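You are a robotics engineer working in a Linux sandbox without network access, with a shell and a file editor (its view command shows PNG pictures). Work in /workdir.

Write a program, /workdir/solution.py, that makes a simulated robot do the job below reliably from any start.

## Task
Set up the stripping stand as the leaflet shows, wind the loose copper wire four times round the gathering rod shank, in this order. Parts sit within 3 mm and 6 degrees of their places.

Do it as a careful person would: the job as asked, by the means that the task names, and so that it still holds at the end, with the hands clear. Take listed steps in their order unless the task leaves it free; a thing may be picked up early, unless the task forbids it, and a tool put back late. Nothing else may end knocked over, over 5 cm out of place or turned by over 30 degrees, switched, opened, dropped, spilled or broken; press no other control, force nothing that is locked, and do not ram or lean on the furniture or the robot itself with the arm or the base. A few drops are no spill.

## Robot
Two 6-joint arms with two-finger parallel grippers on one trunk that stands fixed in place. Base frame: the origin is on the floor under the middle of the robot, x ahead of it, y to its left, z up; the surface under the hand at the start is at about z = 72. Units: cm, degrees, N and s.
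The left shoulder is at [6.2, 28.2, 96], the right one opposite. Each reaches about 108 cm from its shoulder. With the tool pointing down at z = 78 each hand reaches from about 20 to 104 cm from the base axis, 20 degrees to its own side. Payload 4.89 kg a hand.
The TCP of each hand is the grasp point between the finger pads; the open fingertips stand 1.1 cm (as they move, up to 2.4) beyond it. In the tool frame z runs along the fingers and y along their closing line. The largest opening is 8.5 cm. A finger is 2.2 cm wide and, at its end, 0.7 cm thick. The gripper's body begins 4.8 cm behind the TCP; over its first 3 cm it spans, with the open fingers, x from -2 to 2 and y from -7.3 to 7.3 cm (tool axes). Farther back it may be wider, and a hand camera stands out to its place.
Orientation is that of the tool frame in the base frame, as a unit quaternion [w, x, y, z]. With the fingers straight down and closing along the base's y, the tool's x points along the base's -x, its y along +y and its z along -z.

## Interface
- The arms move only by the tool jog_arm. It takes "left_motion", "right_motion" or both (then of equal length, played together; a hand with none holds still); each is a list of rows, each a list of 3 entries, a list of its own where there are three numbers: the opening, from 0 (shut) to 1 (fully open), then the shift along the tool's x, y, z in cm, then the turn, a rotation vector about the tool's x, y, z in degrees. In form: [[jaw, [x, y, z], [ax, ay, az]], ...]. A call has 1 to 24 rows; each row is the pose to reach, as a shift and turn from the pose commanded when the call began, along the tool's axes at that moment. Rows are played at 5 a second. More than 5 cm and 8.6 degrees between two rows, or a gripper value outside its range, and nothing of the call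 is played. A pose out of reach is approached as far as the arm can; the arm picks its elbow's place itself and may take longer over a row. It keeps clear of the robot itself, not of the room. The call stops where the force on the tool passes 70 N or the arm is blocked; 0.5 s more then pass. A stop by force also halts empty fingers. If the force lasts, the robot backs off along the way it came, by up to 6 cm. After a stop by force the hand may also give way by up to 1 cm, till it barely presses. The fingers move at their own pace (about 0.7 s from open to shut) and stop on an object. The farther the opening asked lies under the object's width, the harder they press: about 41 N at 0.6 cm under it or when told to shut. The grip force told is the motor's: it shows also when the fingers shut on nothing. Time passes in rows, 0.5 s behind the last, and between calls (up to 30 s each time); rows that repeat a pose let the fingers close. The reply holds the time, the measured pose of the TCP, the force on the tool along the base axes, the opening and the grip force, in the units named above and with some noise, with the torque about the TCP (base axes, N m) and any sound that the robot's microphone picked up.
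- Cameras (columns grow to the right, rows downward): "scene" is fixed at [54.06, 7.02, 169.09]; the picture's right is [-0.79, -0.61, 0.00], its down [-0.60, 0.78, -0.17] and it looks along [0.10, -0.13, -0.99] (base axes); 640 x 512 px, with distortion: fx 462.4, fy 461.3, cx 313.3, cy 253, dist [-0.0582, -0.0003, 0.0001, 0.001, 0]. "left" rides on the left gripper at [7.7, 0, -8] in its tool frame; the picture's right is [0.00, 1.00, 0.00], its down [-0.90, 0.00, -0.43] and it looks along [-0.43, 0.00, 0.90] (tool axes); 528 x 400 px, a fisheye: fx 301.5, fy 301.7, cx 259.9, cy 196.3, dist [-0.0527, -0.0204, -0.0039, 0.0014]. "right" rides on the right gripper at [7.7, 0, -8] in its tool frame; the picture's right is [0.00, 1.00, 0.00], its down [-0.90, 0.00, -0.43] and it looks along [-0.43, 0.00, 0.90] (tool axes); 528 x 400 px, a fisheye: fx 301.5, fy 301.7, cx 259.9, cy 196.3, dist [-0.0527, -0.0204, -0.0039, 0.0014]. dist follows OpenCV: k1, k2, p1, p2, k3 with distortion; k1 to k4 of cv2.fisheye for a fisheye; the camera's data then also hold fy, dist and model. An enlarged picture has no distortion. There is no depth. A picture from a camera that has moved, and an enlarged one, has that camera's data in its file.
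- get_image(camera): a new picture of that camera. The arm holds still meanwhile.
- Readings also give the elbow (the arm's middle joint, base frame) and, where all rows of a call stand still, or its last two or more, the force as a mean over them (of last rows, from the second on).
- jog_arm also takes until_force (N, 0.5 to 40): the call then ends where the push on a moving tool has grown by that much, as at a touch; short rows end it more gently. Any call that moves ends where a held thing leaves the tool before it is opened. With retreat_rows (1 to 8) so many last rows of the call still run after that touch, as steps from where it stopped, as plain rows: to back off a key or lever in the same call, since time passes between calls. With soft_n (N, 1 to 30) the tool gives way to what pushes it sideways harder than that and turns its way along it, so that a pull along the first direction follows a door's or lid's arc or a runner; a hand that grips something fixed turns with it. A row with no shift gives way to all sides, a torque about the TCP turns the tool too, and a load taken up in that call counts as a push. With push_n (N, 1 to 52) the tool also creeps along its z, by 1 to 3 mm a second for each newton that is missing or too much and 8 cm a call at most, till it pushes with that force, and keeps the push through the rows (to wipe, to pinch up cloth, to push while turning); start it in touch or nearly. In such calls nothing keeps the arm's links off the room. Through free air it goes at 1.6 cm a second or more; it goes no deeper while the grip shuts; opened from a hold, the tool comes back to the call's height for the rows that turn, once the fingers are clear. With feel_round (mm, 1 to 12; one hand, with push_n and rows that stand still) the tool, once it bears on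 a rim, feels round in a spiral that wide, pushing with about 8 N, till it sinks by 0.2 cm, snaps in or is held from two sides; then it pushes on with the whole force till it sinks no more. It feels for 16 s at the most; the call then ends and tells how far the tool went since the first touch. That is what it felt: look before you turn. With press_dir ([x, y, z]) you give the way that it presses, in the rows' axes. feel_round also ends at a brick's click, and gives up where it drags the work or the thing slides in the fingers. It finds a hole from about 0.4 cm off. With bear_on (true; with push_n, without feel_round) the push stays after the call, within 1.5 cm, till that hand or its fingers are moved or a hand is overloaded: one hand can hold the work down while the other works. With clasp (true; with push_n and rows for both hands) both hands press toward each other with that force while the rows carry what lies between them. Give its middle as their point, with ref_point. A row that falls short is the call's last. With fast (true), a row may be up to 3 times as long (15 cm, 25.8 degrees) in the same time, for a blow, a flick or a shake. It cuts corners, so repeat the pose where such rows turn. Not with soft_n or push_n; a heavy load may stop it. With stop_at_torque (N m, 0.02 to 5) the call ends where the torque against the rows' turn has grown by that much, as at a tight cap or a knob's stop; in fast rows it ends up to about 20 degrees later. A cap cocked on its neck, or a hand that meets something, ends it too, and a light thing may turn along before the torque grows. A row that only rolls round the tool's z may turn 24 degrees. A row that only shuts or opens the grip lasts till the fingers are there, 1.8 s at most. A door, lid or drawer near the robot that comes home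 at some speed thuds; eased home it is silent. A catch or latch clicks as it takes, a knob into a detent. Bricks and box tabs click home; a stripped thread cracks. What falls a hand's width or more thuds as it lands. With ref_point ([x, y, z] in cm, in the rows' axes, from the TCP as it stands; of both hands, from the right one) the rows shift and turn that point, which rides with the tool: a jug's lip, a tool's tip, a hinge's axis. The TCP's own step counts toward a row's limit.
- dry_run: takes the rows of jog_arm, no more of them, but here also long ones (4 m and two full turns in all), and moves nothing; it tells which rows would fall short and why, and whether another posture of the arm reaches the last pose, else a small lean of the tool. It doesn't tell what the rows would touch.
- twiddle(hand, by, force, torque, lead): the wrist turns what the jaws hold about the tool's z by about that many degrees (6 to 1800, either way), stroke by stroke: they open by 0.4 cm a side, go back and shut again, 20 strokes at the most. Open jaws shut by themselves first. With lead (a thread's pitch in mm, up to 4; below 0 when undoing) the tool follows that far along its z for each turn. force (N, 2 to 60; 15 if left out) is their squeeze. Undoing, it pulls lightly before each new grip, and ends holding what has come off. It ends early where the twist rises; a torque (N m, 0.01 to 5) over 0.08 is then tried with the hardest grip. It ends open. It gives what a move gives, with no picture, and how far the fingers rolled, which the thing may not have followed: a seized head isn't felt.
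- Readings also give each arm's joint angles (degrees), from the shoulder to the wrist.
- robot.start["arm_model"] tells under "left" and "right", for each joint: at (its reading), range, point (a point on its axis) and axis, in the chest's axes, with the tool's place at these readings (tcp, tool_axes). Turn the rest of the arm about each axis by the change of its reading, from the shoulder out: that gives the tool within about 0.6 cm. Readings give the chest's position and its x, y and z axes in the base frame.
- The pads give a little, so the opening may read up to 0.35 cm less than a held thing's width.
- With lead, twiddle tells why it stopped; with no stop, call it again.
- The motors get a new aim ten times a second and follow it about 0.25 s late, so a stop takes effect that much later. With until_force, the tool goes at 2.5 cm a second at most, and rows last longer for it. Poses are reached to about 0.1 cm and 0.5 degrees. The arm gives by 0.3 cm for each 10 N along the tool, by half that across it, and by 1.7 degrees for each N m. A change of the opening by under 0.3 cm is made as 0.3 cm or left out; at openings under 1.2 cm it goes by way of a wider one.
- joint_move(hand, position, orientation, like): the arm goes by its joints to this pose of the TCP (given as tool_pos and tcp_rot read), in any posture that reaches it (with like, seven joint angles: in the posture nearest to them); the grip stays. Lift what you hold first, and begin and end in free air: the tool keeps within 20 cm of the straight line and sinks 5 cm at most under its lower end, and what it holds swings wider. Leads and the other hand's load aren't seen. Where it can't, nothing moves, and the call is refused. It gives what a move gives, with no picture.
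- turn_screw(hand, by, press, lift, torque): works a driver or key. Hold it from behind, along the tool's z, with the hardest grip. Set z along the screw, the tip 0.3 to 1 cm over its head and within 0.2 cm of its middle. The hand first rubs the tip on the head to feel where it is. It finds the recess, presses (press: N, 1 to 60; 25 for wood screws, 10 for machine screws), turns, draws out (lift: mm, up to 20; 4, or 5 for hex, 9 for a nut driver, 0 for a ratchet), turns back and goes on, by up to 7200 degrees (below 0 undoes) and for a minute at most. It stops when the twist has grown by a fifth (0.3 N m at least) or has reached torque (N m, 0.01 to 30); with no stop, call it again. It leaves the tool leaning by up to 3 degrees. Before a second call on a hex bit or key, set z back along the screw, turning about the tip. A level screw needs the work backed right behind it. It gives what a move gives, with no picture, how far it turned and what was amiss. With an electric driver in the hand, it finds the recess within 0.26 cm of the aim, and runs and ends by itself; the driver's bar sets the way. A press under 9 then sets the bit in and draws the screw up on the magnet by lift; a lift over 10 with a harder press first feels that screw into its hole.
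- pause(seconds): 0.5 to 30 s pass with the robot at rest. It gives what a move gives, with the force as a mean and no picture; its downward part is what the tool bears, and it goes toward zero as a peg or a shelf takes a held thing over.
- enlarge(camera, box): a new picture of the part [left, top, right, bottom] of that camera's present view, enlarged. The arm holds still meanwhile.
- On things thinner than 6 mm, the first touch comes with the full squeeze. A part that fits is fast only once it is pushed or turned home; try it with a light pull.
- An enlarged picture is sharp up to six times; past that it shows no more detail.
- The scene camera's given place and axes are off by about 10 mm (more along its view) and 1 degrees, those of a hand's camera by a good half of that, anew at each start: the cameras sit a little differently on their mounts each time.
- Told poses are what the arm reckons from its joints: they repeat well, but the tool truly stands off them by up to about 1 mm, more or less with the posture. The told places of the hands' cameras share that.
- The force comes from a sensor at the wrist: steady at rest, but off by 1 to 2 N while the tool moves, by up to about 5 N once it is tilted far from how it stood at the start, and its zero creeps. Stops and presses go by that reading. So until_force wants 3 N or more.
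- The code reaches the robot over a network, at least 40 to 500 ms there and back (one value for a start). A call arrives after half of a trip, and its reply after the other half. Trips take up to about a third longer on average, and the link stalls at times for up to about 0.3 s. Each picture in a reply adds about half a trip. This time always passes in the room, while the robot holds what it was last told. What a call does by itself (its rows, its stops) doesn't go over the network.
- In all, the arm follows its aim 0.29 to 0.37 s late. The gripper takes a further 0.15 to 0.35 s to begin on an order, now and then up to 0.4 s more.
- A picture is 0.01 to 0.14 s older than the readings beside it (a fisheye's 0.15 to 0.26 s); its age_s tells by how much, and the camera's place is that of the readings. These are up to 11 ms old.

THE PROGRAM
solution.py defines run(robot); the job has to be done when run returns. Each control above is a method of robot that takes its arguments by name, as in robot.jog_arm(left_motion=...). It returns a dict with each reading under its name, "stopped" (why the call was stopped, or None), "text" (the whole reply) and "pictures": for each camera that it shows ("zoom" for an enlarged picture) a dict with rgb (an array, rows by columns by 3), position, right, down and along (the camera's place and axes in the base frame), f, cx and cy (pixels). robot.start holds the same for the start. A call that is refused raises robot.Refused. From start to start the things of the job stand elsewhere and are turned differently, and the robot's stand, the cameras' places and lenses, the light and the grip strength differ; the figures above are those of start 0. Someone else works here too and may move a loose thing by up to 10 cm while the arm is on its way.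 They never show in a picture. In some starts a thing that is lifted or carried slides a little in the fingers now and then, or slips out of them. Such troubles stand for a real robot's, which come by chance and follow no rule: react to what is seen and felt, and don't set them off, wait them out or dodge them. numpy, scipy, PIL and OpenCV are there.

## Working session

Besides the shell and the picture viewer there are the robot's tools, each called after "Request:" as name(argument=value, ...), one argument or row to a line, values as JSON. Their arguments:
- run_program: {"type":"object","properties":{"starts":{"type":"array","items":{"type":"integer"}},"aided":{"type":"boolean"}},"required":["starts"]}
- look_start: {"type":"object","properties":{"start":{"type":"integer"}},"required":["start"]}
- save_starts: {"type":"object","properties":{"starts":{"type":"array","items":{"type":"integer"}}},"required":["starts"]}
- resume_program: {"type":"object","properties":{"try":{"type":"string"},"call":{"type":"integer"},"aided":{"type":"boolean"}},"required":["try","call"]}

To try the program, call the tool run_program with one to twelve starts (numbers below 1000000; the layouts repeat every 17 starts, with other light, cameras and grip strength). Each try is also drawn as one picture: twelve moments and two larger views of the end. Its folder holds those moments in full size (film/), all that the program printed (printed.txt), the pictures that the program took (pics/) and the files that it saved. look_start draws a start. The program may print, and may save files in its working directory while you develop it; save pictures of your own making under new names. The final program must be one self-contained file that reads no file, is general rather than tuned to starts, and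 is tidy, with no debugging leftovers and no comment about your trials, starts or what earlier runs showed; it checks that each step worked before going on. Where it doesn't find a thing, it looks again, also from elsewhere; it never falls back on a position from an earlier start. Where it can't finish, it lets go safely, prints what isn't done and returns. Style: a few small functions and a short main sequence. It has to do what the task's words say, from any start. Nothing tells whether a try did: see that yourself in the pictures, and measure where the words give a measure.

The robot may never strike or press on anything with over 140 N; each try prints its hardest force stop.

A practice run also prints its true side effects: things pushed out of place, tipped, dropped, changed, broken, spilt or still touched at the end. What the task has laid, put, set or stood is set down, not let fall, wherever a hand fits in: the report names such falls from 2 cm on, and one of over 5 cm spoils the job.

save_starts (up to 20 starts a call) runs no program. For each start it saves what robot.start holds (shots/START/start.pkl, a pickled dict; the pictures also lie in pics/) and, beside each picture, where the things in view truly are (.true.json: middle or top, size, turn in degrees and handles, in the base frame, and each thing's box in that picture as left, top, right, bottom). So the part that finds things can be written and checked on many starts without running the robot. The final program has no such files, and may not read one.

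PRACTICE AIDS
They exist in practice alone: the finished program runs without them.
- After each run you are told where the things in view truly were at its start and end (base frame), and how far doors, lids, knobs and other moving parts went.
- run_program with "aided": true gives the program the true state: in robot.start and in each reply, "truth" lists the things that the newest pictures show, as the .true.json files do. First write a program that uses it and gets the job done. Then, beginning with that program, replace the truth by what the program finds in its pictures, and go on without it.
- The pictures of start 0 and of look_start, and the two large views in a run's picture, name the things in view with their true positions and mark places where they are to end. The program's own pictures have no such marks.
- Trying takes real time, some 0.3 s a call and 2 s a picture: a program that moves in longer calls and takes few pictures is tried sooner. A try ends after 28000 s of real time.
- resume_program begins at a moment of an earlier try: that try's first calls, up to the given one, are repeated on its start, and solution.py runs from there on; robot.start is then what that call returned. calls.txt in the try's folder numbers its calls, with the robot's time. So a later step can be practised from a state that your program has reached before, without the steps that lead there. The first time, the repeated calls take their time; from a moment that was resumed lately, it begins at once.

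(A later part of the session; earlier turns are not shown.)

```bash
cd /workdir && cat src/p4.py
```

```text
# ---------------------------------------------------------------- the bench

class Thing:
    """A thing on the bench. A part has a seat; once it is to be moved, it also has an aim,
    a hold (the tool's pose in its own frame) and its width between the fingers."""

    def __init__(self, kind, frame=None, seat=None):
        self.kind, self.pose, self.seat, self.seated = kind, frame, seat, False
        self.aim, self.hold, self.width = None, None, None

    @property
    def offset(self):
        return norm(place_of(self.pose - self.seat)[:2])


class Bench:
    """The two hands, and what is known of the things in front of them."""

    def __init__(self, robot):
        readings = dict(robot.start)
        self.hands = [Hand(robot, name, readings) for name in ("left", "right")]
        self.board, self.blocks, self.parts = None, [], []
        self.surveys, self.sweep, self.wound = 0, 0.0, False

    def other(self, hand):
        return self.hands[hand is self.hands[0]]

    def boxes(self, but=None):
        if not self.blocks:
            return [(pose((80, 0, TABLE)), (40, 60, 17))]
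        things = [Thing(BOARD, self.board), *self.blocks, *self.parts]
        return [TABLE_BOX] + [(thing.pose, thing.kind.half) for thing in things
                              if thing is not but and thing.pose is not None]

    def park(self, *hands):
        for hand in hands or self.hands:
            if norm(place_of(hand.pose - hand.home)) > 1:
                hand.travel(hand.home, self.boxes())

    def views(self, hand, target, size, directions, distance=28):
        """Pictures of the target from each (azimuth, pitch), as mirrored to this hand's side."""
        self.park(self.other(hand))
        views = []
        for azimuth, pitch in directions:
            frame = hand.vantage(target, azimuth * hand.side, pitch, distance, self.boxes())
            if frame is not None:
                hand.travel(frame, self.boxes(), jaw=8.5)
                views.append(hand.look(target, size))
        if not views:
            raise Trouble(f"the {hand.name} camera has no free place to look from")
        return views

    def overview(self):
        """Wide pictures of the whole table, from other places each time."""
        self.surveys += 1
        shift = 20 * np.sin(2.0 * (self.surveys - 1))
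        return [view for hand in self.hands for y, direction in ((20, (140, 62)), (-2, (175, 70)))
                for view in self.views(hand, np.array([80 - abs(shift) / 2, y * hand.side, 74]), 32,
                                       [np.add(direction, (shift, 0))], 52)]


def find_board(bench):
    """Finds the board, measures it and the cameras' mounts by its screws, and lists the parts."""
    wide = bench.overview()
    board, score = search(BOARD, wide)
    if score < 0.3:
        raise Trouble("the board was not found")
    close = [view for hand in bench.hands[::-1]
             for view in bench.views(hand, place_of(board), 15, [(230, 66), (160, 52), (90, 62)], 30)]
    board, mounts = calibrate(close, board)
    twins = board @ turned(Z, [0, 180])
    bench.board = board = twins[np.argmax(sum(match(BOARD, twins, view, 0.2) for view in close))]
    for eye in bench.hands:
        eye.mount = mounts[eye.name]
    for view in wide:
        view.mount = mounts[view.camera]
    seats = zip((FORK, FORK, ROD, ARMATURE), (*FORK_SEATS, ROD_SEAT, ARMATURE_SEAT))
    bench.parts = [Thing(kind, None, board @ seat) for kind, seat in seats]
    survey(bench, wide)


def occupied(bench, part):
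    """The boxes in which the middle of this part cannot lie."""
    return [(bench.board, BOARD.half + 0.2)] + [
        (other.pose, other.kind.half + 1.5 * (other.kind is part.kind)) for other in bench.parts
        if other is not part and other.pose is not None]


def survey(bench, views):
    """Notes where the blocks and the parts that are not yet seated are."""
    bench.blocks = [Thing(kind, search(kind, views)[0]) for kind in (FORK_BLOCK, ROD_BLOCK)]
    homes = {FORK: bench.blocks[0].pose @ pose([(2.5, 0, 4.1), (-2.5, 0, 4.1)], 90 * Z),
             ROD: [bench.blocks[1].pose @ pose(7.15 * Z)], ARMATURE: []}
    loose = [part for part in bench.parts if not part.seated]
    for part in loose:
        part.pose = None
    for part in loose:
        found, score = search(part.kind, views, hints=[*homes[part.kind], part.seat],
                              taken=occupied(bench, part))
        part.pose = found if score > 0.25 else None


def locate(bench, part):
    """Measures a loose part from close by."""
    if part.pose is None:
        raise Trouble(f"the {part.kind.name} was not found")
    target = place_of(part.pose)
    hand = bench.hands[int(target[1] < bench.board[1, 3])]
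    views = bench.views(hand, target, 13, [(115, 55), (200, 58)])
    found, score = search(part.kind, views, target, 4, [part.pose], occupied(bench, part))
    if score < 0.4:
        raise Trouble(f"the {part.kind.name} is not where it was seen")
    part.pose = found


# ---------------------------------------------------------------- seating the parts

HOVER = 4.4  # how high over its seat a part is lined up
CREEP = (0.17, 0.19, 0.21, 0.23, 0.24, 0.25, 0.26, 0.27, np.inf)  # how far off a part may be left, look by look
SLACK_ROLL, PAY_OUT = -12, 20  # turns of the armature and of the rod that slacken the wire
CLEAR_OF_WIRE = {ROD: (7.75, (0.5, 0.5)), ARMATURE: (4.55, (1.2, 1.2))}  # z and half width of a grip
STAND_MIDDLE = pose((-2, 1.5, 5))
ALL_ROUND = [(180, 82), (130, 62), (75, 66), (205, 50)]


def holds(part):
    """Tool poses in a part's frame that grip it, with their widths and how unwelcome each is."""
    kind = part.kind
    rolls = range(0, 360, 90 if kind is FORK else 15)
    tilts = range(60 * (kind is ARMATURE), 121, 6)
    depths = (1.4,) if kind is ARMATURE else (1.6, 0.8, 0.3, 0, -0.2, -0.4, -0.6)
    roll, tilt, flip, depth = grid(rolls, tilts, (0, 180), depths).T
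    grip, half = CLEAR_OF_WIRE[kind] if part.seated else (kind.grip, kind.half)
    width = 2 * np.array(half)[(roll % 180 == 0).astype(int)]
    frames = pose(grip * Z) @ turned(Z, roll) @ turned(Y, tilt) @ DOWN @ turned(Z, flip)
    by_edges = width > 2 * half[1]
    return frames @ raised(pose(), depth - fingertip(width)), width, 3 * (depths[0] - depth) + 4 * by_edges


def twins(part):
    """The turns after which a part fits its aim as well, and how unwelcome each is."""
    rolls = {FORK: [0, 180], ROD: range(0, 360, 10), ARMATURE: range(-60, 61, 4)}[part.kind]
    rolls = np.array([0] if part.seated else rolls)
    return turned(Z, rolls), (rolls / 15) ** 2 * (part.kind is ARMATURE)


def fits(bench, part, frame, margin):
    """Whether the hand, open for the part or shut on it, can come down to the pose."""
    wide = transform(raised(frame, [0, 2.5, 5]), hand_points(part.width + part.kind.slack))
    shut = transform(frame, hand_points(part.width))
    margin = -0.25 if part.seated else margin  # the forks give way
    return all(clearance(body, bench.boxes(but=part)) > margin for body in (shut, wide))


def placing(bench, hand, part, spare=0.0):
    """The easiest free tool pose that has the held part at its aim, if there is one."""
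    turns, price = twins(part)
    frames = part.aim @ turns @ part.hold
    efforts = hand.effort(frames, spare) + price
    for i in np.argsort(efforts)[:min(12, np.isfinite(efforts).sum())]:
        if fits(bench, part, frames[i], 0.1 + 0.5 * spare):
            return frames[i]
    return None


def plan(bench, part, aim):
    """Chooses the hold and the hand, if any, with which the part is best brought to the aim."""
    frames, widths, drawback = holds(part)
    turns, price = twins(part)
    part.aim, options = aim, []
    for hand in bench.hands:
        placings = (hand.effort((aim @ turns)[:, None] @ frames).T + price).min(1)
        for lying in part.pose @ turned(X, [0, 180] if part.kind is ROD else [0]):
            efforts = hand.effort(lying @ frames) + placings + drawback
            options += [(efforts[i], hand, lying, frames[i], widths[i])
                        for i in np.flatnonzero(np.isfinite(efforts))]
    for _, hand, part.pose, part.hold, part.width in sorted(options, key=lambda option: option[0]):
        if fits(bench, part, part.pose @ part.hold, 0.1) and placing(bench, hand, part, 1) is not None:
            return hand
    return None


def post_watcher(bench, hand, part):
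    """Brings the other hand, clear of this arm's work, to where it sees the seat from the side."""
    watcher, target = bench.other(hand), place_of(part.seat) + 2 * Z
    own = bearing(place_of(hand.pose @ CAMERA) - target)
    azimuth = max(watcher.side * np.array([85, 110, 135]), key=lambda a: abs(heading(a - own)[1]))
    arm = pose(place_of(part.seat) + (0, 40 * hand.side, 0)), (80, 49, 80)
    boxes = [arm] + bench.boxes(but=part) + hand_boxes(hand.pose, 5)
    frame = watcher.vantage(target, azimuth, 40, 32, boxes)
    if frame is None:
        raise Trouble("the other hand has no free place to watch from")
    watcher.travel(frame, bench.boxes(but=part), jaw=8.5)


def take(bench, hand, part):
    """Looks once more from above the part, then grips it."""
    hand.travel(raised(part.pose @ part.hold, 7), bench.boxes(), jaw=8.5)
    view = hand.look(place_of(part.pose), 9)
    if refine(part.kind, part.pose, [view], (0.1, 0.1, 0.05, 1, 1, 1))[1][0] < 0.3:
        raise Trouble(f"the {part.kind.name} has been moved")
    hand.grip(part.width + part.kind.slack)
    if hand.feel(part.pose @ part.hold, force=8, step=0.5) > 0.4:
        raise Trouble(f"something is in the way of the {part.kind.name}")
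    hand.grip(max(part.width - 1.2, 0))
    check_grip(hand, part)


def in_grip(hand, part):
    return -0.55 < hand.opening - part.width < 0.4


def check_grip(hand, part):
    if not in_grip(hand, part):
        raise Trouble(f"the {part.kind.name} is not in the fingers")


def measure_hold(bench, hand, part):
    """Measures the hold with both cameras; the part may have slid or swung in the grip."""
    guess = hand.pose @ inv(part.hold)
    views = [register(eye.look(place_of(guess) - 2 * Z, 12), bench.board) for eye in bench.hands]
    span = WHOLE if part.kind is ARMATURE else (-99, -0.5)
    found = [refine(part.kind, guess, views, spread, hand.pose, span)
             for spread in ((0.2, 0.1, 0.4, 0, 2, 0), (0.6, 0.1, 1.2, 0, 18, 0))]
    held, scores = max(found, key=lambda fit: fit[1].sum())
    if scores.mean() < 0.25:
        raise Trouble(f"the {part.kind.name} was not seen in the hand")
    part.hold = inv(held) @ hand.pose


def hover(part, goal):
    """Where a part is measured before it goes down; the rod stands aside from its dark hole."""
    return pose((goal[:3, 0] + goal[:3, 1]) * (1.8, 1.8, 0) * (part.kind is ROD) + HOVER * Z) @ goal


def carry(bench, hand, part, goal):
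    """The armature goes high, so that its loose wire passes over the rod."""
    hand.move(raised(hand.pose, 3), step=1)
    hand.travel(goal, bench.boxes(but=part), filled(inv(part.hold), part.kind.half),
                floor=(TABLE + 22) * (part.kind is ARMATURE), step=2.5)


def lower(bench, hand, part, goal):
    """Lowers the part to the goal, and feels for the socket if it lands on the rim."""
    past_fork = pose(0.28 * bench.board[:3, 1] * (part.kind is ARMATURE))
    hand.move(past_fork @ raised(goal, HOVER - 1), step=1.5)
    hand.feel(past_fork @ raised(goal, 0.5), goal, raised(goal, -1.2))
    if hand.pose[2, 3] > goal[2, 3] + 1.4 and goal[2, 2] < -0.9 and part.kind is not ARMATURE:
        hand.play([hand.pose], push_n=8, feel_round=3, press_dir=(-hand.pose[2, :3]).tolist())
    check_grip(hand, part)
    return -0.9 < hand.pose[2, 3] - goal[2, 3] < 0.45


def insert(bench, hand, part):
    """Carries the held part over its seat, lines it up by eye, and lowers it until it sits."""
    goal = placing(bench, hand, part)
    carry(bench, hand, part, hover(part, goal))
    post_watcher(bench, hand, part)
    for attempt in range(8):
        check_grip(hand, part)
        measure_hold(bench, hand, part)
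        aimed, goal = goal, placing(bench, hand, part)
        if goal is None:
            raise Trouble(f"the {part.kind.name} has swung too far in the grip")
        aside = pose(0.12 * heading(137.5 * attempt) * (attempt > 1))
        lined_up = norm(place_of(goal - aimed)) < 0.7 and norm(turn_of(inv(aimed) @ goal)) < 5
        if lined_up and lower(bench, hand, part, aside @ goal):
            return
        hand.move(raised(hand.pose, max(goal[2, 3] + HOVER - hand.pose[2, 3], 0)), hover(part, goal), step=1.5)
    raise Trouble(f"the {part.kind.name} did not go into its seat")


def reseat(bench, hand, part):
    """Lifts a seated part a little, so that the forks stand up again, and sets it back true."""
    goal, lift = placing(bench, hand, part), 0.8 if part.kind is ARMATURE else 0.25
    hand.move(raised(hand.pose, lift), raised(goal, lift), step=0.3)
    hand.feel(raised(goal, -0.5))


def set_down(bench, hand, part, goal=None):
    """Sets the held part down at its aim or with the tool at the goal, else on what is under it."""
    goal = placing(bench, hand, part) if goal is None else goal
    with contextlib.suppress(Trouble):
        bench.park(bench.other(hand))
        carry(bench, hand, part, hand.within_reach(raised(goal, HOVER)))
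    if in_grip(hand, part):
        hand.feel(raised(hand.pose, TABLE - hand.pose[2, 3]), force=8, step=0.5)


def release(hand, part):
    hand.grip(part.width + part.kind.slack)
    hand.move(hand.within_reach(raised(hand.pose, 7)), step=2)


def bring(bench, hand, part, deliver):
    """Takes the part and delivers it to its aim. If that fails, the part is put back."""
    bench.park(bench.other(hand))
    try:
        take(bench, hand, part)
        deliver(bench, hand, part)
    except Trouble:
        if in_grip(hand, part):
            set_down(bench, hand, part, part.pose @ part.hold)
        raise
    finally:
        release(hand, part)


def drag(bench, part):
    """Presses shut fingers on a lying part, and draws it away from what it lies against."""
    def room(shift):
        scraping = min(clearance(body + shift / 3, boxes), clearance(body + shift, boxes), 0)
        return min(clearance(body + shift, boxes), 4) + 3 * scraping - 0.2 * shift[0]

    boxes, body = bench.boxes(but=part)[1:], filled(raised(part.pose, 0.2), part.kind.half)
    shift = max(7 * heading(np.arange(0, 360, 15)), key=room)
    hand = bench.hands[int(part.pose[1, 3] < bench.board[1, 3])]
    top = place_of(part.pose) + (abs(part.pose[2, :2]) @ part.kind.half[:2] + fingertip(0)) * Z
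    frames = [hand.within_reach(tool(top + aside * shift, yaw), fingertip(0))
              for aside in (0, 0.07, 0.14) for yaw in range(-90, 91, 15)]
    frame = max(frames, key=lambda at: min(clearance(transform(at, hand_points(0)), boxes), 0.1))
    bench.park(bench.other(hand))
    hand.travel(raised(frame, 4), bench.boxes(), jaw=0)
    hand.feel(raised(frame, -1.5), force=4)
    hand.play(hand.between(hand.pose, pose(shift) @ hand.pose, step=0.4), push_n=6)
    hand.move(hand.within_reach(raised(hand.pose, 7)), step=2)


def rearrange(bench, part):
    """Gets a part that lies awkwardly to a free spot beside the board, its top toward the robot."""
    spots = transform(bench.board, grid((-9, -6, -3), np.r_[-29:-17:2, 19:31:2], [0]))
    spot = spots[gaps(spots, bench.boxes(but=part)[1:]).argmax()] + part.kind.half[0] * Z
    axle = part.pose[:3, 2]
    level = turned(Y, np.degrees(np.arcsin(axle[2]))) @ turned(Z, -bearing(axle))
    level = level @ pose(-place_of(part.pose)) @ part.pose
    for yaw in (180, 225, 135, 270, 90):
        hand = plan(bench, part, pose(spot, yaw * Z) @ level)
        if hand:
            return bring(bench, hand, part, set_down)
    drag(bench, part)


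def close_views(bench, directions, middle):
    return [register(view, bench.board) for hand in bench.hands
            for view in bench.views(hand, middle, 13, directions)]


def inspect(bench, parts, directions):
    """Measures parts at their seats, and notes whether they sit there; gives back the views."""
    views = close_views(bench, directions, place_of(bench.board @ STAND_MIDDLE))
    for part in parts:
        found, scores = refine(part.kind, part.seat, views, (0.3, 0.3, 0.3, 3, 3, 3), span=part.kind.standing)
        offset = place_of(found - part.seat)
        part.seated = scores.mean() > 0.3 and norm(offset[:2]) < 0.8 and offset[2] < 0.5
        part.pose = raised(found, -offset[2]) if part.seated else part.pose
    return views


def seat(bench, part):
    """Takes a part from wherever it is and sets it into its seat, unless it has fallen into it."""
    locate(bench, part)
    if norm(part.pose[:3, 2:] - part.seat[:3, 2:], axis=0) @ (4, 1) > 0.9:
        hand = plan(bench, part, part.seat)
        if hand is None:
            rearrange(bench, part)
            raise Trouble(f"the {part.kind.name} lay awkwardly and had to be moved first")
        bring(bench, hand, part, insert)
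    part.pose = part.seat
    inspect(bench, [part], [(135, 50)])
    if not part.seated:
        raise Trouble(f"the {part.kind.name} does not sit in its seat")


def correct(bench, racked, done):
    """Sets the armature on racked forks, or else the rod, back true; adds it to the list done.

    A taut wire pulls the rod over, so first the armature and later the rod is turned to give slack.
    """
    *_, rod, armature = bench.parts
    roll = SLACK_ROLL * (armature not in done)
    pulled = rod in done and (inv(rod.seat) @ rod.pose)[0, 3] > 0.1
    for part, angle in [(armature, roll)] * racked + [(rod, -PAY_OUT * np.sign(bench.sweep) * pulled)]:
        if hand := plan(bench, part, part.seat @ turned(Z, angle)):
            done.append(part)
            return bring(bench, hand, part, reseat)
    raise Trouble("there is no room to take the rod")


def true_up(bench):
    """Looks at the stand from all round and corrects what has crept; gives back the last views."""
    (*forks, rod, armature), done = bench.parts, []
    for allowed in CREEP:
        views = inspect(bench, bench.parts, ALL_ROUND)
        if not all(part.seated for part in bench.parts):
            raise Trouble("a part has left its seat")
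        racked = bool(max(armature.offset, *[fork.offset - 0.06 for fork in forks]) > allowed)
        if not racked and rod.offset < allowed:
            return views
        correct(bench, racked, done)
```

```bash
cd /workdir && cat src/p2.py; cat harness.py; cat tmp/snip.py; cat tmp/snip2.py; cat devw.sh; cat tv.py tp.py ed.py
```

```text
# ---------------------------------------------------------------- seeing

class View:
    """An enlarged picture, with the camera's told pose and the correction of that pose."""

    def __init__(self, picture, camera, mount):
        self.camera, self.mount = camera, mount
        self.rgb = picture["rgb"].astype(np.float32)
        self.colour = np.log(cv2.GaussianBlur(self.rgb, (0, 0), 0.8) + 6)
        self.focal, self.centre = picture["f"], np.array([picture["cx"], picture["cy"]])
        self.told = pose(picture["position"])
        self.told[:3, :3] = np.column_stack([picture[k] for k in ("right", "down", "along")])

    @property
    def frame(self):
        return self.told @ self.mount

    def pixels(self, points, frame=None):
        local = transform(inv(self.frame if frame is None else frame), points)
        return self.focal * local[..., :2] / np.maximum(local[..., 2:], 0.1) + self.centre

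    def sample(self, points, image=None):
        """The image's values where the points show, and NaN outside of the picture."""
        image = self.colour if image is None else image
        where = self.pixels(points.reshape(-1, 3)).astype(np.float32)
        rows = np.resize(where, (len(where) // 1000 + 1, 1000, 2))
        values = cv2.remap(image, rows, None, cv2.INTER_LINEAR, borderValue=[np.nan] * 4)
        return values.reshape(-1, image.shape[2])[:len(where)].reshape(points.shape[:-1] + (-1,))


def match(kind, poses, view, depth, span=WHOLE):
    """How well the outline at each pose shows in the view, up to 1; span limits the z used."""
    def step(inner, outer):
        return np.nan_to_num(view.sample(transform(poses, inner)) - view.sample(transform(poses, outer)))

    eye = transform(inv(poses), place_of(view.frame)[None])
    depth = max(depth, 1.5 * norm(eye[0]) / view.focal)
    across = np.cross(kind.axis, unit(kind.base - eye))
    side = unit(across)
    edge = kind.base + kind.core * np.sign(side) + kind.radius * side
    steps = step(edge - min(depth, 0.7 * kind.half.min()) * side, edge + depth * side)
    contrast = np.tanh((steps @ kind.tints).max(-1) + kind.any_tint * norm(steps, axis=-1))
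    if kind is ROD:  # any dark edge is like one side of it
        contrast = np.minimum(contrast, np.roll(contrast, contrast.shape[1] // 2, 1)) * 0.7 + 0.3 * contrast
    weight = norm(across, axis=-1) * (span[0] < edge[..., 2]) * (edge[..., 2] < span[1])
    score = (contrast * weight).sum(1) / weight.sum(1)
    if len(kind.marks) and span[1] > kind.half[2]:
        one, other, tint = kind.marks.swapaxes(0, 1)
        score = 0.8 * score + 0.2 * np.tanh((step(one, other) * tint).sum(-1)).mean(1)
    if len(kind.bands):
        z, radius, tint = np.split(kind.bands, [1, 2], axis=1)
        facing = z * Z + radius * unit(eye * (1, 1, 0))
        steps = step(facing + depth * Z, facing - depth * Z)
        score = 0.65 * score + 0.35 * np.tanh((steps * tint).sum(-1)).mean(1)
    return score


def refine(kind, guess, views, spread, about=None, span=WHOLE):
    """The best matching pose near a guess, and its match in each view.

    spread gives the doubt in the guess: shifts and turns along the axes of the pose about.
    """
    about = pose(place_of(guess)) if about is None else about
    mean, scatter = np.zeros(6), np.eye(6)
    for depth in np.geomspace(0.4, 0.08, 26):
        tries = RANDOM.multivariate_normal(mean, scatter, 600 if depth > 0.3 else 160)
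        poses = about @ pose(*np.split(tries * spread, 2, axis=1)) @ inv(about) @ guess
        scores = np.array([match(kind, poses, view, depth, span) for view in views])
        best = np.argsort(0.004 * (tries ** 2).sum(1) - scores.mean(0))[:24]
        offsets = tries[best] - mean
        mean, scatter = tries[best].mean(0), 0.25 * scatter + 0.75 * offsets.T @ offsets / len(best)
    found = about @ pose(*np.split(mean * spread, 2)) @ inv(about) @ guess
    return found, np.array([match(kind, found[None], view, 0.15, span)[0] for view in views])


def candidates(kind, views, rest, spots, taken):
    """The best two poses, with their matches, of a thing that rests in this way on the spots."""
    height, tilt, roll = rest
    spots = spots + (TABLE + height) * Z
    cues = [(view.sample(spots) - np.median(view.colour[::8, ::8], (0, 1))) @ kind.tints[:, 0] for view in views]
    cue = np.nansum(np.tanh(cues), 0) / np.maximum(np.isfinite(cues).sum(0), 2) - 3 * (gaps(spots, taken) < 0)
    tries = RANDOM.choice(spots[cue >= min(0.5 * cue.max(), cue.max())], 4000)
    tries = np.c_[tries, RANDOM.uniform(0, 360, len(tries))]
    for count in (100, 30, 2):
        poses = pose(tries[:, :3], tries[:, 3:] * Z) @ turned(Y, tilt) @ turned(Z, roll)
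        scores = np.mean([match(kind, poses, view, 0.3 * kind.half.min() + 0.3) for view in views], 0)
        best = np.argsort(-scores)[:count]
        tries = np.repeat(tries[best], 15, 0) + RANDOM.normal(0, (0.6, 0.6, 0, 6), (15 * count, 4))
    return [(scores[i], poses[i]) for i in best]


def search(kind, views, middle=(74, 0), radius=56, hints=(), taken=()):
    """The best matching pose of a thing in an area, outside of the taken boxes, and its match."""
    def fit(guess):
        upright = abs(guess[2, 2])
        tilt, span = (0.2, kind.standing) if upright > 0.99 else (3 + 6 * (upright > 0.15), WHOLE)
        found, scores = refine(kind, guess, views, (0.8, 0.8, 0.07 * tilt, tilt, tilt, 7), span=span)
        return found, np.sort(scores)[-3:].mean() - (clearance(place_of(found)[None], taken) < 0)

    def worth(found):
        frame, score = found
        return score + 0.1 * (abs(frame[2, 3] - TABLE - kind.rests[0][0]) < 0.6) + 0.04 * (abs(frame[2, 2]) < 0.07)

    spots = grid(*[at + np.arange(-radius, radius, 0.4) for at in middle[:2]], [0])
    spots = spots[(spots[:, 0] > 35) & (spots[:, 0] < 110)]
    rough = [found for rest in kind.rests for found in candidates(kind, views, rest, spots, taken)]
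    guesses = [guess for _, guess in rough[:1] + sorted(rough[1:], key=lambda found: -found[0])[:4]]
    best = max(map(fit, [*guesses, *hints]), key=worth)
    if kind in (FORK, ARMATURE):
        ends = [best[0] @ pose(shift * Z, 180 * X) for shift in (0, -1.5)]
        best = max(best, *map(fit, ends), key=worth)
    return best


def find_screws(view, board, doubt):
    """The board's screws that show within doubt of their places, as (number, pixel) pairs."""
    ticks = np.arange(-doubt - 0.9, doubt + 0.9, 0.04)
    radius = norm(grid(*[np.arange(-22, 23) * 0.04] * 2), axis=1).reshape(45, 45)
    head, ring = radius < 0.35, (radius > 0.6) & (radius < 0.88)
    found = []
    for number, screw in enumerate(SCREWS):
        points = transform(board, screw + grid(ticks, ticks, [0])).reshape(len(ticks), -1, 3)
        colour = view.sample(points)
        brown = np.nan_to_num(colour[..., 0] - colour[..., 2])
        response = cv2.matchTemplate(brown, np.float32(ring / ring.sum() - head / head.sum()),
                                     cv2.TM_CCORR)
        row, column = np.unravel_index(response.argmax(), response.shape)
        patch, depth = np.s_[row:row + 45, column:column + 45], response.max()
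        if depth > 0.2 and brown[patch][ring].std() < 0.15 * depth:
            weight = np.clip((brown[patch][ring].mean() - brown[patch]) / depth - 0.25, 0, 0.4)
            weight *= radius < 0.6
            middle = np.tensordot(weight, points[patch], 2) / weight.sum()
            found.append((number, view.pixels(middle[None])[0]))
    return found


def screw_errors(view, found, board, mount):
    seen = view.pixels(transform(board, SCREWS), view.told @ mount)
    return [error / 0.4 for number, pixel in found for error in seen[number] - pixel]


def calibrate(views, board):
    """The board's pose and both hand cameras' mounts, from the screws in these views."""
    def unpack(x):
        mounts = {"left": pose(x[3:6], x[6:9]), "right": pose(x[9:12], x[12:15])}
        return board @ pose((x[0], x[1], 0), x[2] * Z), mounts

    def errors(x):
        moved, mounts = unpack(x)
        misses = [screw_errors(view, found, moved, mounts[view.camera]) for view, found in sights]
        return np.concatenate(misses + [x[:3] / 2, x[3:] / 0.6])

    for doubt in (1.2, 0.3):
        sights = [(view, find_screws(view, board, doubt)) for view in views]
        fit = least_squares(errors, np.zeros(15), loss="soft_l1", f_scale=2)
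        board, mounts = unpack(fit.x)
        for view in views:
            view.mount = mounts[view.camera]
    if sum(len(found) for _, found in sights) < 2.5 * len(views) or np.median(abs(fit.fun)) > 2:
        raise Trouble("the board's screws were not seen well")
    return board, mounts


def register(view, board):
    """Corrects the view's pose a little, so that the screws in it show at their places."""
    def errors(x):
        return np.r_[screw_errors(view, found, board, view.mount @ pose(x[:3], x[3:])), x / 0.1]

    found = find_screws(view, board, 0.3)
    x = least_squares(errors, np.zeros(6), loss="soft_l1", f_scale=2).x
    view.mount = view.mount @ pose(x[:3], x[3:])
    return view


# ======== dev harness (never in the final program)
import pickle, time, traceback
np.set_printoptions(precision=2, suppress=True, linewidth=200)
LOG = dict(n=0, truth={}, calls=0, t0=time.time(), fits=0)
def say(*a):
    print(f"[{LOG['calls']}|{LOG['readings']['time_s']:.0f}]", *a, flush=True)
class Spy:
    def __init__(s, robot): s.robot = robot; s.start = robot.start; s.Refused = robot.Refused
    def __getattr__(s, name):
        def call(**k):
            r = getattr(s.robot, name)(**k); LOG['calls'] += 1
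            if r.get('truth'): LOG['truth'] = r['truth']
            if 'pictures' in r and r['pictures']: LOG['pic_truth'] = r.get('truth')
            extra = [x for x in r['text'].split('\n') if any(w in x.lower() for w in ('sound', 'thud', 'click', 'fell short', 'falls short', 'reach'))]
            if name == 'jog_arm' and (extra or r['stopped'] and 'until_force' not in k): say('   !', (r['stopped'] or '')[:110], [x[:140] for x in extra])
            if 'push_n' in k: say('   push:', r['stopped'], r['text'][:200].replace('\n', ' | ') if 'feel_round' in k else '', r['left_tool_pos' if 'left_motion' in k else 'right_tool_pos'])
            return r
        return call
_view = View.__init__
def view_init(self, picture, camera, mount):
    _view(self, picture, camera, mount); LOG['n'] += 1; self.n = LOG['n']; self.truth = LOG.get('pic_truth'); self.picture = {k: v for k, v in picture.items()}
View.__init__ = view_init
NAMES = {'fork': 'stand fork', 'rod': 'gathering rod', 'armature': 'scorched armature', 'fork block': 'slotted block', 'rod block': 'rod block'}
def versus(kind, T, views):
    c = [t for v in views[::-1] for t in (v.truth or []) if t['name'] == NAMES.get(kind.name)]
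    if not c: return ''
    t = min(c, key=lambda t: norm(place_of(T) - t['centre']))
    return f"err {place_of(T) - t['centre']} true yaw {t.get('yaw')} tilt {t.get('tilt')}"
def dump(tag, views, **k):
    LOG['fits'] += 1
    pickle.dump(dict(views=[(v.picture, v.camera, v.mount, v.truth) for v in views], **k), open(f"f{LOG['fits']:03d}_{tag}.pkl", 'wb'))
    return LOG['fits']
_search, _refine = search, refine
def search(kind, views, *a, **k):
    global refine
    refine = _refine
    T, s = _search(kind, views, *a, **k)
    refine = spy_refine
    n = dump('search', views, kind=kind.name, a=a, k=k, T=T) if len(kind.rests) > 1 else ''
    if len(kind.rests) > 1 and (a or LOG['calls'] > 45 or s < .45): say(f'search{n}', kind.name, f'{s:.2f}', place_of(T), 'z', T[:3, 2], versus(kind, T, views))
    return T, s
def spy_refine(kind, guess, views, spread, about=None, span=(-99, 99)):
    T, s = _refine(kind, guess, views, spread, about, span)
    n = dump('refine', views, kind=kind.name, guess=guess, spread=spread, about=about, span=span, T=T)
    say(f'  fit{n}', kind.name, s, 'moved', place_of(T - guess), turn_of(T @ inv(guess)).round(1), versus(kind, T, views))
    return T, s
refine = spy_refine
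_plan = plan
def plan(bench, part, aim):
    t = time.time(); hand = _plan(bench, part, aim)
    if hand is None: say('no plan'); return None
    a, b = hand.posture(part.pose @ part.hold), hand.posture(placing(bench, hand, part))
    say('plan', hand.name, f'w {part.width} pick yaw {a[3]:.0f} lean {a[4].round()} place yaw {b[3]:.0f} lean {b[4].round()} {time.time() - t:.1f}s')
    return hand
_feel = Hand.feel
def feel(self, *st, **k):
    r = _feel(self, *st, **k)
    say(f'  feel {self.name} short {r:.2f}', self.readings[self.name + '_wrist_force'], self.opening)
    return r
Hand.feel = feel
_bench = Bench.__init__
def bench_init(self, robot):
    _bench(self, robot); LOG['readings'] = self.hands[0].readings; LOG['bench'] = self
Bench.__init__ = bench_init
def save_state(bench):
    pickle.dump(dict(board=bench.board, mounts=[h.mount for h in bench.hands], blocks=[b.pose for b in bench.blocks], parts=[(p.pose, p.seat, p.seated) for p in bench.parts], sweep=bench.sweep), open(f"state_{LOG['calls']}.pkl", 'wb'))
_seat, _wind, _persist = seat, wind, persist
def seat(bench, part):
    save_state(bench); say('===== seat', part.kind.name); _seat(bench, part)
def wind(bench):
    save_state(bench); say('===== wind'); LOG['winds'] = LOG.get('winds', 0) + 1
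    if LOG['winds'] > 3: raise SystemError('dev: enough')
    _wind(bench)
def persist(bench, step, tries): return _persist(bench, step, min(tries, 12))
def restore(robot, state):
    robot.start = robot.pause(seconds=0.5)
    bench = Bench(robot); bench.board = state['board']
    for h, m in zip(bench.hands, state['mounts']): h.mount = m
    bench.blocks = [Thing(k, p) for k, p in zip((FORK_BLOCK, ROD_BLOCK), state['blocks'])]
    for k, (p, s, d) in zip((FORK, FORK, ROD, ARMATURE), state['parts']):
        bench.parts.append(Thing(k, p, s)); bench.parts[-1].seated = d
    return bench
_run = run
def run(robot):
    try:
        _run(Spy(robot))
    except Exception:
        print(traceback.format_exc()[-300:])
    say('end', f"real {time.time() - LOG['t0']:.0f}s", 'pictures', LOG['n'])
_say = say
def say(*a):
    s = ' '.join(map(str, a))
    (LOG.get('f') or LOG.setdefault('f', open('log.txt', 'w'))).write(f"[{LOG['calls']}|{LOG['readings']['time_s']:.0f}] {s}\n"); LOG['f'].flush()
    if LOG.get('loud') or s.startswith(('end', '*')) or s.startswith('   !') and 'it sank' not in s: _say(s[:200])
def true_offsets(bench, views):
    t = [x for v in views[::-1] for x in v.truth or []]
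    out = []
    for p in bench.parts:
        c = [np.array(x['centre']) - place_of(p.seat) for x in t if x['name'] == NAMES[p.kind.name]]
        out.append(min(c, key=norm)[:2].round(2).tolist() if c else None)
    return out
_inspect = inspect
def inspect(bench, parts, directions, **k):
    global refine
    if len(parts) > 1: refine = _refine
    V = _inspect(bench, parts, directions, **k)
    refine = spy_refine
    if len(parts) > 1:
        pickle.dump(dict(board=bench.board, mounts=[h.mount for h in bench.hands], blocks=[b.pose for b in bench.blocks], parts=[(p.pose, p.seat, p.seated) for p in bench.parts], sweep=bench.sweep), open(f"state_{LOG['calls']}.pkl", 'wb'))
        say('* seen', *['%.2f,%.2f' % tuple(place_of(p.pose - p.seat)[:2]) + '!' * (not p.seated) for p in parts], *(['true'] + ['%.2f,%.2f' % tuple(t or (9, 9)) for t in true_offsets(bench, V)[2:]] if V[0].truth else []))
    return V
_trace = trace_wire
def trace_wire(bench, views):
    n = dump('wire', views, board=bench.board, parts=[p.pose for p in bench.parts], seats=[p.seat for p in bench.parts], sweep=bench.sweep)
    run, sweeps = _trace(bench, views)
    say(f'* trace{n} len {len(run) / 4} sweep {sweeps[0]:.0f}..{sweeps[-1]:.0f} tip', transform(inv(bench.parts[2].seat), run[-1:])[0].round(1))
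    return run, sweeps
_pinch = pinch
def pinch(bench, run):
    hand, i = _pinch(bench, run); p = hand.posture(hand.pose)
    say(f'  pinch {hand.name} {(len(run) - i) / 4} from tip, yaw {p[3]:.0f} lean {p[4].round()}')
    return hand, i
_holds_wire = holds_wire
def holds_wire(bench, hand):
    look = hand.look; V = []
    hand.look = lambda *a: V.append(look(*a)) or V[-1]
    ok = _holds_wire(bench, hand); del hand.look
    tip = place_of(hand.pose @ pose(2.4 * Z))
    dump('held', V, tip=tip, rod=bench.parts[2].seat, sweep=bench.sweep, tool=hand.pose)
    say('  held', ok, round(bench.sweep), np.round(tip - place_of(bench.parts[2].seat), 1), hand.posture(hand.pose)[4].round(), hand.readings[hand.name + '_wrist_force'])
    return ok
_draw_off = draw_off
def draw_off(bench, hand, start, loose, *a):
    r = _draw_off(bench, hand, start, loose, *a); say(f'* drawn start {start:.0f} loose {loose:.1f} ->', np.round(r, 1), hand.readings[hand.name + '_wrist_force']); return r
def closeups(bench):
    rod = place_of(bench.parts[2].seat)
    dump('coil', [v for hand in bench.hands for v in bench.views(hand, rod + 2 * Z, 4.5, [(100, 35), (160, 35)], 22)])
_restore = restore
def restore(robot, state):
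    bench = _restore(robot, state); bench.sweep = state.get('sweep', 0.0); return bench
_check_grip = check_grip
def check_grip(hand, part):
    if not in_grip(hand, part): say('* opening', hand.opening, 'for', part.width)
    _check_grip(hand, part)
_run0 = _run
def _run(robot):
    try:
        _run0(robot)
    finally:
        closeups(LOG['bench']); LOG['bench'].park()
def _run(robot):
    bench = here(robot)
    try:
        persist(bench, set_up_and_wind, 2); print(undone(bench))
    finally:
        closeups(bench); bench.park()
#!/bin/sh
# devw.sh snippet.py run_glob : embeds every state of the matching runs; here(robot) restores the one that fits the resumed time
cd /workdir; python3 - "$2" > tmp/state.py <<'P'
import sys,glob,pickle,re
S=[]
for d in glob.glob(sys.argv[1]):
    for f in glob.glob(d+'/state_*.pkl'):
        n=int(re.findall(r'(\d+)\.pkl',f)[0])
        if n>90:
            t=[l for l in open(d+'/log.txt') if l.startswith(f'[{n}|')][-1].split(']')[0].split('|')[1]
            S.append((float(t),pickle.load(open(f,'rb')),f))
print('STATES = pickle.loads(%r)' % pickle.dumps(S))
print('''def here(robot):
    bench = restore(robot, STATES[0][1]); t = robot.start['time_s']
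    s = min(STATES, key=lambda s: abs(s[0] + 1 - t)); print(s[2], s[0], t)
    return restore(robot, s[1])''')
P
./build.sh harness.py tmp/state.py "$1"
from devlib import *
import sys
ims=[]
for g in sys.argv[1:]:
    for f in sorted(glob.glob(g)):
        d=load(f); ims+=[cv2.resize(draw(v,[]),(400,400),interpolation=cv2.INTER_AREA) for v in d['V']]
sheet(ims,'tmp/a.png',4)
# tp.py rundir call call ... : sheet of the program's pictures at those calls (or a-b ranges); 'last' = last 8
import sys,glob,re,cv2,numpy as np
d=sys.argv[1]
calls=[int(l.split()[0]) for l in open(d+'/calls.txt') if 'enlarge' in l]
pics=sorted(glob.glob(d+'/pics/*_zoom.png'),key=lambda f:int(re.findall(r'(\d+)_zoom',f)[0]))
calls=calls[-len(pics):]
want=[]
for a in sys.argv[2:]:
    if a=='last': want+=calls[-8:]
    else:
        lo,hi=map(int,(a.split('-')*2)[:2]); want+=[c for c in calls if lo<=c<=hi]
ims=[]
for c in want:
    im=cv2.resize(cv2.imread(pics[calls.index(c)]),(500,500),interpolation=cv2.INTER_AREA); cv2.putText(im,str(c),(5,20),0,.7,(0,255,255),2); ims.append(im)
n=3; ims+=[0*ims[0]]*(-len(ims)%n)
cv2.imwrite('tmp/a.png',np.vstack([np.hstack(ims[i:i+n]) for i in range(0,len(ims),n)]))
def sub(p,a,b,new):
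    s=open(p).read(); i=s.index(a); j=s.index(b,i) if b else len(s); open(p,'w').write(s[:i]+new+s[j:])
def rep(p,a,new):
    s=open(p).read(); assert s.count(a)==1,(a,s.count(a)); open(p,'w').write(s.replace(a,new))
```

```bash
cd /workdir; cat runs/051_start69/log.txt | tail -60; ls runs/051_start69 | head -100
```

```text
ctx6: run 036 (resume 033_57@143): long tail (pinch 6cm from tip) -> wire left with the hand; re-aimed view drove left hand into parked right hand (83N) -> keep-out in effort. 037 (033_62@146): commutator reseat works; strand taut, truing oscillates -> lift rod 1.5
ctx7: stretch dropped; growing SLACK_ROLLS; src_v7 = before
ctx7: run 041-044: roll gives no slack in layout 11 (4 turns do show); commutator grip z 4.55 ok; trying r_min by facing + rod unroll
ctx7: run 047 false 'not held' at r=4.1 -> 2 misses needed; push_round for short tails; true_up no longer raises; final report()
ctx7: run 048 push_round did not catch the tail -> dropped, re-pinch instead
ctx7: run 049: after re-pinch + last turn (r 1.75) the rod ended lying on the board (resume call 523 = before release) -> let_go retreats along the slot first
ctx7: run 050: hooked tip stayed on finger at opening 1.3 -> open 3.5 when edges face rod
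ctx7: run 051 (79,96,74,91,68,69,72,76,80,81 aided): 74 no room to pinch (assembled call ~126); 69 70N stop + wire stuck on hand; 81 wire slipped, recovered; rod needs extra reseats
[375|920]   feel right short 1.45 [-0.4, -0.2, 1.0] 2.09
[387|942] ===== wind
[407|987] * seen 0.05,0.03 0.08,-0.04 -0.01,0.35 -0.09,-0.21 true 0.02,0.43 0.02,-0.20
[407|987] plan right w 2.4 pick yaw 89 lean [ 1.  1. -0.] place yaw 90 lean [-0. 12.  0.] 0.0s
[410|996]   fit55 armature [0.7] moved [-0.02 -0.05 -0.05] [-1.1 -0.4  0.3] err [-0.03  0.04 -0.06] true yaw -90.0 tilt 162
[412|1001]   feel right short 0.10 [0.5, -0.2, 0.8] 4.44
[415|1006]   feel right short 0.49 [-0.8, -0.3, 0.7] 2.32
[437|1054] * seen 0.06,0.03 0.12,-0.15 -0.09,0.28 -0.07,-0.30 true 0.02,-0.37 0.02,-0.30
[437|1054] plan right w 2.4 pick yaw 89 lean [-0. -0.  0.] place yaw 90 lean [-0.  0.  0.] 0.0s
[440|1062]   fit56 armature [0.7] moved [ 0.07 -0.02 -0.01] [-0.7  0.1  0.4] err [-0.02 -0.02 -0.01] true yaw -90.0 tilt 162
[442|1068]   feel right short 0.06 [0.1, -0.2, 0.2] 4.4
[445|1073]   feel right short 0.52 [0.3, -0.3, -2.9] 2.37
[467|1120] * seen 0.03,0.02 0.11,-0.16 0.04,-0.36 -0.04,-0.21 true 0.02,-0.37 0.02,-0.20
[467|1120] plan right w 2.4 pick yaw 89 lean [ 0.  1. -0.] place yaw 90 lean [-0.  0.  0.] 0.0s
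[470|1129]   fit57 armature [0.72] moved [ 0.07 -0.1  -0.02] [-0.5 -0.3  0.3] err [ 0.01 -0.01 -0.02] true yaw -90.0 tilt 162
[472|1134]   feel right short 0.07 [0.1, -0.2, -0.2] 4.4
[475|1139]   feel right short 0.47 [-0.2, -0.8, -0.6] 2.32
[497|1187] * seen 0.01,0.06 0.13,-0.09 0.03,-0.37 -0.05,-0.27 true 0.02,-0.37 -0.08,-0.10
[497|1187] plan right w 2.4 pick yaw 89 lean [-0. -0.  0.] place yaw 90 lean [-0.  0.  0.] 0.0s
[500|1196]   fit58 armature [0.72] moved [ 0.09 -0.07 -0.02] [-0.6 -0.   0.4] err [ 0.02 -0.04 -0.02] true yaw -90.0 tilt 162
[502|1201]   feel right short 0.06 [0.3, 0.0, -0.4] 4.4
[505|1206]   feel right short 0.54 [-0.2, 0.0, -2.6] 2.37
[527|1253] * seen 0.05,0.14 0.11,-0.14 0.03,-0.36 -0.06,-0.33 true 0.02,-0.37 0.02,-0.30
[527|1253] plan right w 2.4 pick yaw 89 lean [-0.  1.  0.] place yaw 90 lean [-0.  0.  0.] 0.0s
[530|1262]   fit59 armature [0.71] moved [ 0.05  0.05 -0.01] [-0.3  0.1  0.6] err [-0.04  0.01 -0.01] true yaw -90.0 tilt 162
[532|1268]   feel right short 0.05 [0.2, 0.1, -0.3] 4.4
[535|1272]   feel right short 0.54 [0.2, 0.1, -2.8] 2.37
[557|1320] * seen 0.05,0.15 0.11,-0.14 0.04,-0.35 -0.04,-0.30 true 0.02,-0.37 0.02,-0.20
[557|1320] plan right w 2.4 pick yaw 90 lean [-0. -0.  0.] place yaw 90 lean [-0.  0.  0.] 0.0s
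[560|1328]   fit60 armature [0.71] moved [ 0.06  0.01 -0.  ] [-0.1  0.2 -0.2] err [ 0.    0.   -0.01] true yaw -90.0 tilt 162
[562|1333]   feel right short 0.07 [0.1, 0.2, 0.0] 4.44
[565|1338]   feel right short 0.55 [-1.3, -0.9, -0.3] 2.37
[587|1386] * seen 0.04,0.15 0.08,-0.15 0.04,-0.37 -0.09,-0.32 true 0.02,-0.37 0.02,-0.20
[587|1386] plan right w 2.4 pick yaw 89 lean [-0. -1.  0.] place yaw 90 lean [-0.  0.  0.] 0.0s
[590|1394]   fit61 armature [0.72] moved [ 0.06  0.01 -0.01] [-0.2 -0.   0.7] err [ 0.05 -0.01 -0.01] true yaw -90.0 tilt 162
[592|1399]   feel right short 0.09 [0.0, 0.2, -0.1] 4.4
[595|1404]   feel right short 0.44 [-0.5, -0.3, -2.3] 2.37
[617|1452] * seen -0.01,-0.05 0.15,-0.05 0.04,-0.36 -0.12,-0.05 true 0.02,-0.37 -0.08,-0.00
[617|1452] plan right w 1.0 pick yaw 16 lean [ 3. -0.  0.] place yaw 15 lean [-0.  0.  0.] 0.0s
[619|1457]   fit62 rod [0.64] moved [ 0.08 -0.05  0.01] [ 0.8 -2.1  1.6] err [ 0.09 -0.05 -0.04] true yaw -124.0 tilt 3
[621|1462]   feel right short 0.07 [-0.2, 0.6, 1.7] 2.16
[624|1466]   feel right short 0.59 [0.0, 0.4, -0.4] 0.99
[646|1513] * seen 0.08,-0.02 0.12,-0.06 0.04,-0.36! -0.14,-0.06 true -2.08,-8.57 -0.08,-0.10
[656|1534] search63 rod 0.43 [60.42 -7.64 74.72] z [-0.07 -0.96  0.26] err [-1.28  9.96 -0.58] true yaw 19.0 tilt 90
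[656|1534] ===== seat rod
[661|1550] search64 rod 0.18 [59.27 -9.83 80.56] z [ 0. -0.  1.] err [-2.43  7.77  5.26] true yaw 19.0 tilt 90
[670|1570] search65 rod 0.49 [ 62.13 -17.95  75.2 ] z [-0.27  0.96  0.04] err [ 0.43 -0.35 -0.1 ] true yaw 19.0 tilt 90
[670|1570] ===== seat rod
[674|1583] search66 rod 0.59 [ 61.64 -17.57  75.33] z [ 0.31 -0.95  0.04] err [-0.06  0.03  0.03] true yaw 19.0 tilt 90
[674|1583] plan right w 1.0 pick yaw -71 lean [44. 13. -0.] place yaw 20 lean [ 14. -39.   0.] 0.5s
[676|1590]   fit67 rod [0.71] moved [ 0.07 -0.1   0.  ] [-0.4 -0.3  0.7] err [ 0.01 -0.08  0.03] true yaw 19.0 tilt 90
[678|1596]   feel right short 0.11 [-1.1, -0.3, 1.8] 2.11
[685|1611]   fit68 rod [0.65 0.77] moved [-0.18 -0.15  0.33] [-2.5  6.8  0. ] err [-0.06 -0.02  0.02] true yaw 166.0 tilt 8
[685|1611]   fit69 rod [0.73 0.76] moved [-0.09 -0.16  0.44] [-2.7  7.4  0. ] err [ 0.03 -0.02  0.13] true yaw 166.0 tilt 8
[688|1613]   fit70 rod [0.67 0.75] moved [ 0.    0.04 -0.12] [-0.  0. -0.] err [ 0.04 -0.04  0.1 ] true yaw 167.0 tilt 1
[688|1613]   fit71 rod [0.75 0.77] moved [0.11 0.03 0.03] [-0.5  1.2 -0. ] err [ 0.15 -0.06  0.25] true yaw 167.0 tilt 1
[690|1618]   feel right short 1.46 [-0.1, 0.2, 0.6] 0.97
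[698|1635]   fit72 rod [0.76 0.7 ] moved [ 0.2  -0.24 -0.45] [ 2.1  1.4 -0.9] err [ 0.08  0.03 -0.5 ] true yaw 167.0 tilt 3
[698|1635] ===== wind
[709|1664] end real 4331s pictures 230
calls.txt
f001_search.pkl
f002_search.pkl
f003_search.pkl
f004_search.pkl
f005_search.pkl
f006_refine.pkl
f007_refine.pkl
f008_refine.pkl
f009_refine.pkl
f010_search.pkl
f011_refine.pkl
f012_refine.pkl
f013_refine.pkl
f014_refine.pkl
f015_refine.pkl
f016_refine.pkl
f017_search.pkl
f018_refine.pkl
f019_refine.pkl
f020_refine.pkl
f021_refine.pkl
f022_search.pkl
f023_refine.pkl
f024_refine.pkl
f025_refine.pkl
f026_refine.pkl
f027_refine.pkl
f028_refine.pkl
f029_refine.pkl
f030_refine.pkl
f031_refine.pkl
f032_refine.pkl
f033_refine.pkl
f034_refine.pkl
f035_refine.pkl
f036_refine.pkl
f037_refine.pkl
f038_search.pkl
f039_search.pkl
f040_refine.pkl
f041_refine.pkl
f042_refine.pkl
f043_refine.pkl
f044_wire.pkl
f045_held.pkl
f046_held.pkl
f047_held.pkl
f048_held.pkl
f049_held.pkl
f050_held.pkl
f051_refine.pkl
f052_refine.pkl
f053_refine.pkl
f054_refine.pkl
f055_refine.pkl
f056_refine.pkl
f057_refine.pkl
f058_refine.pkl
f059_refine.pkl
f060_refine.pkl
f061_refine.pkl
f062_refine.pkl
f063_search.pkl
f064_search.pkl
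f065_search.pkl
f066_search.pkl
f067_refine.pkl
f068_refine.pkl
f069_refine.pkl
f070_refine.pkl
f071_refine.pkl
f072_refine.pkl
f073_coil.pkl
film
film.png
log.txt
pics
printed.txt
solution.py
state_100.pkl
state_154.pkl
state_181.pkl
state_201.pkl
state_23.pkl
state_261.pkl
state_281.pkl
state_311.pkl
state_341.pkl
state_371.pkl
state_387.pkl
state_407.pkl
state_437.pkl
state_467.pkl
state_48.pkl
state_497.pkl
state_527.pkl
state_557.pkl
state_587.pkl
state_617.pkl
```

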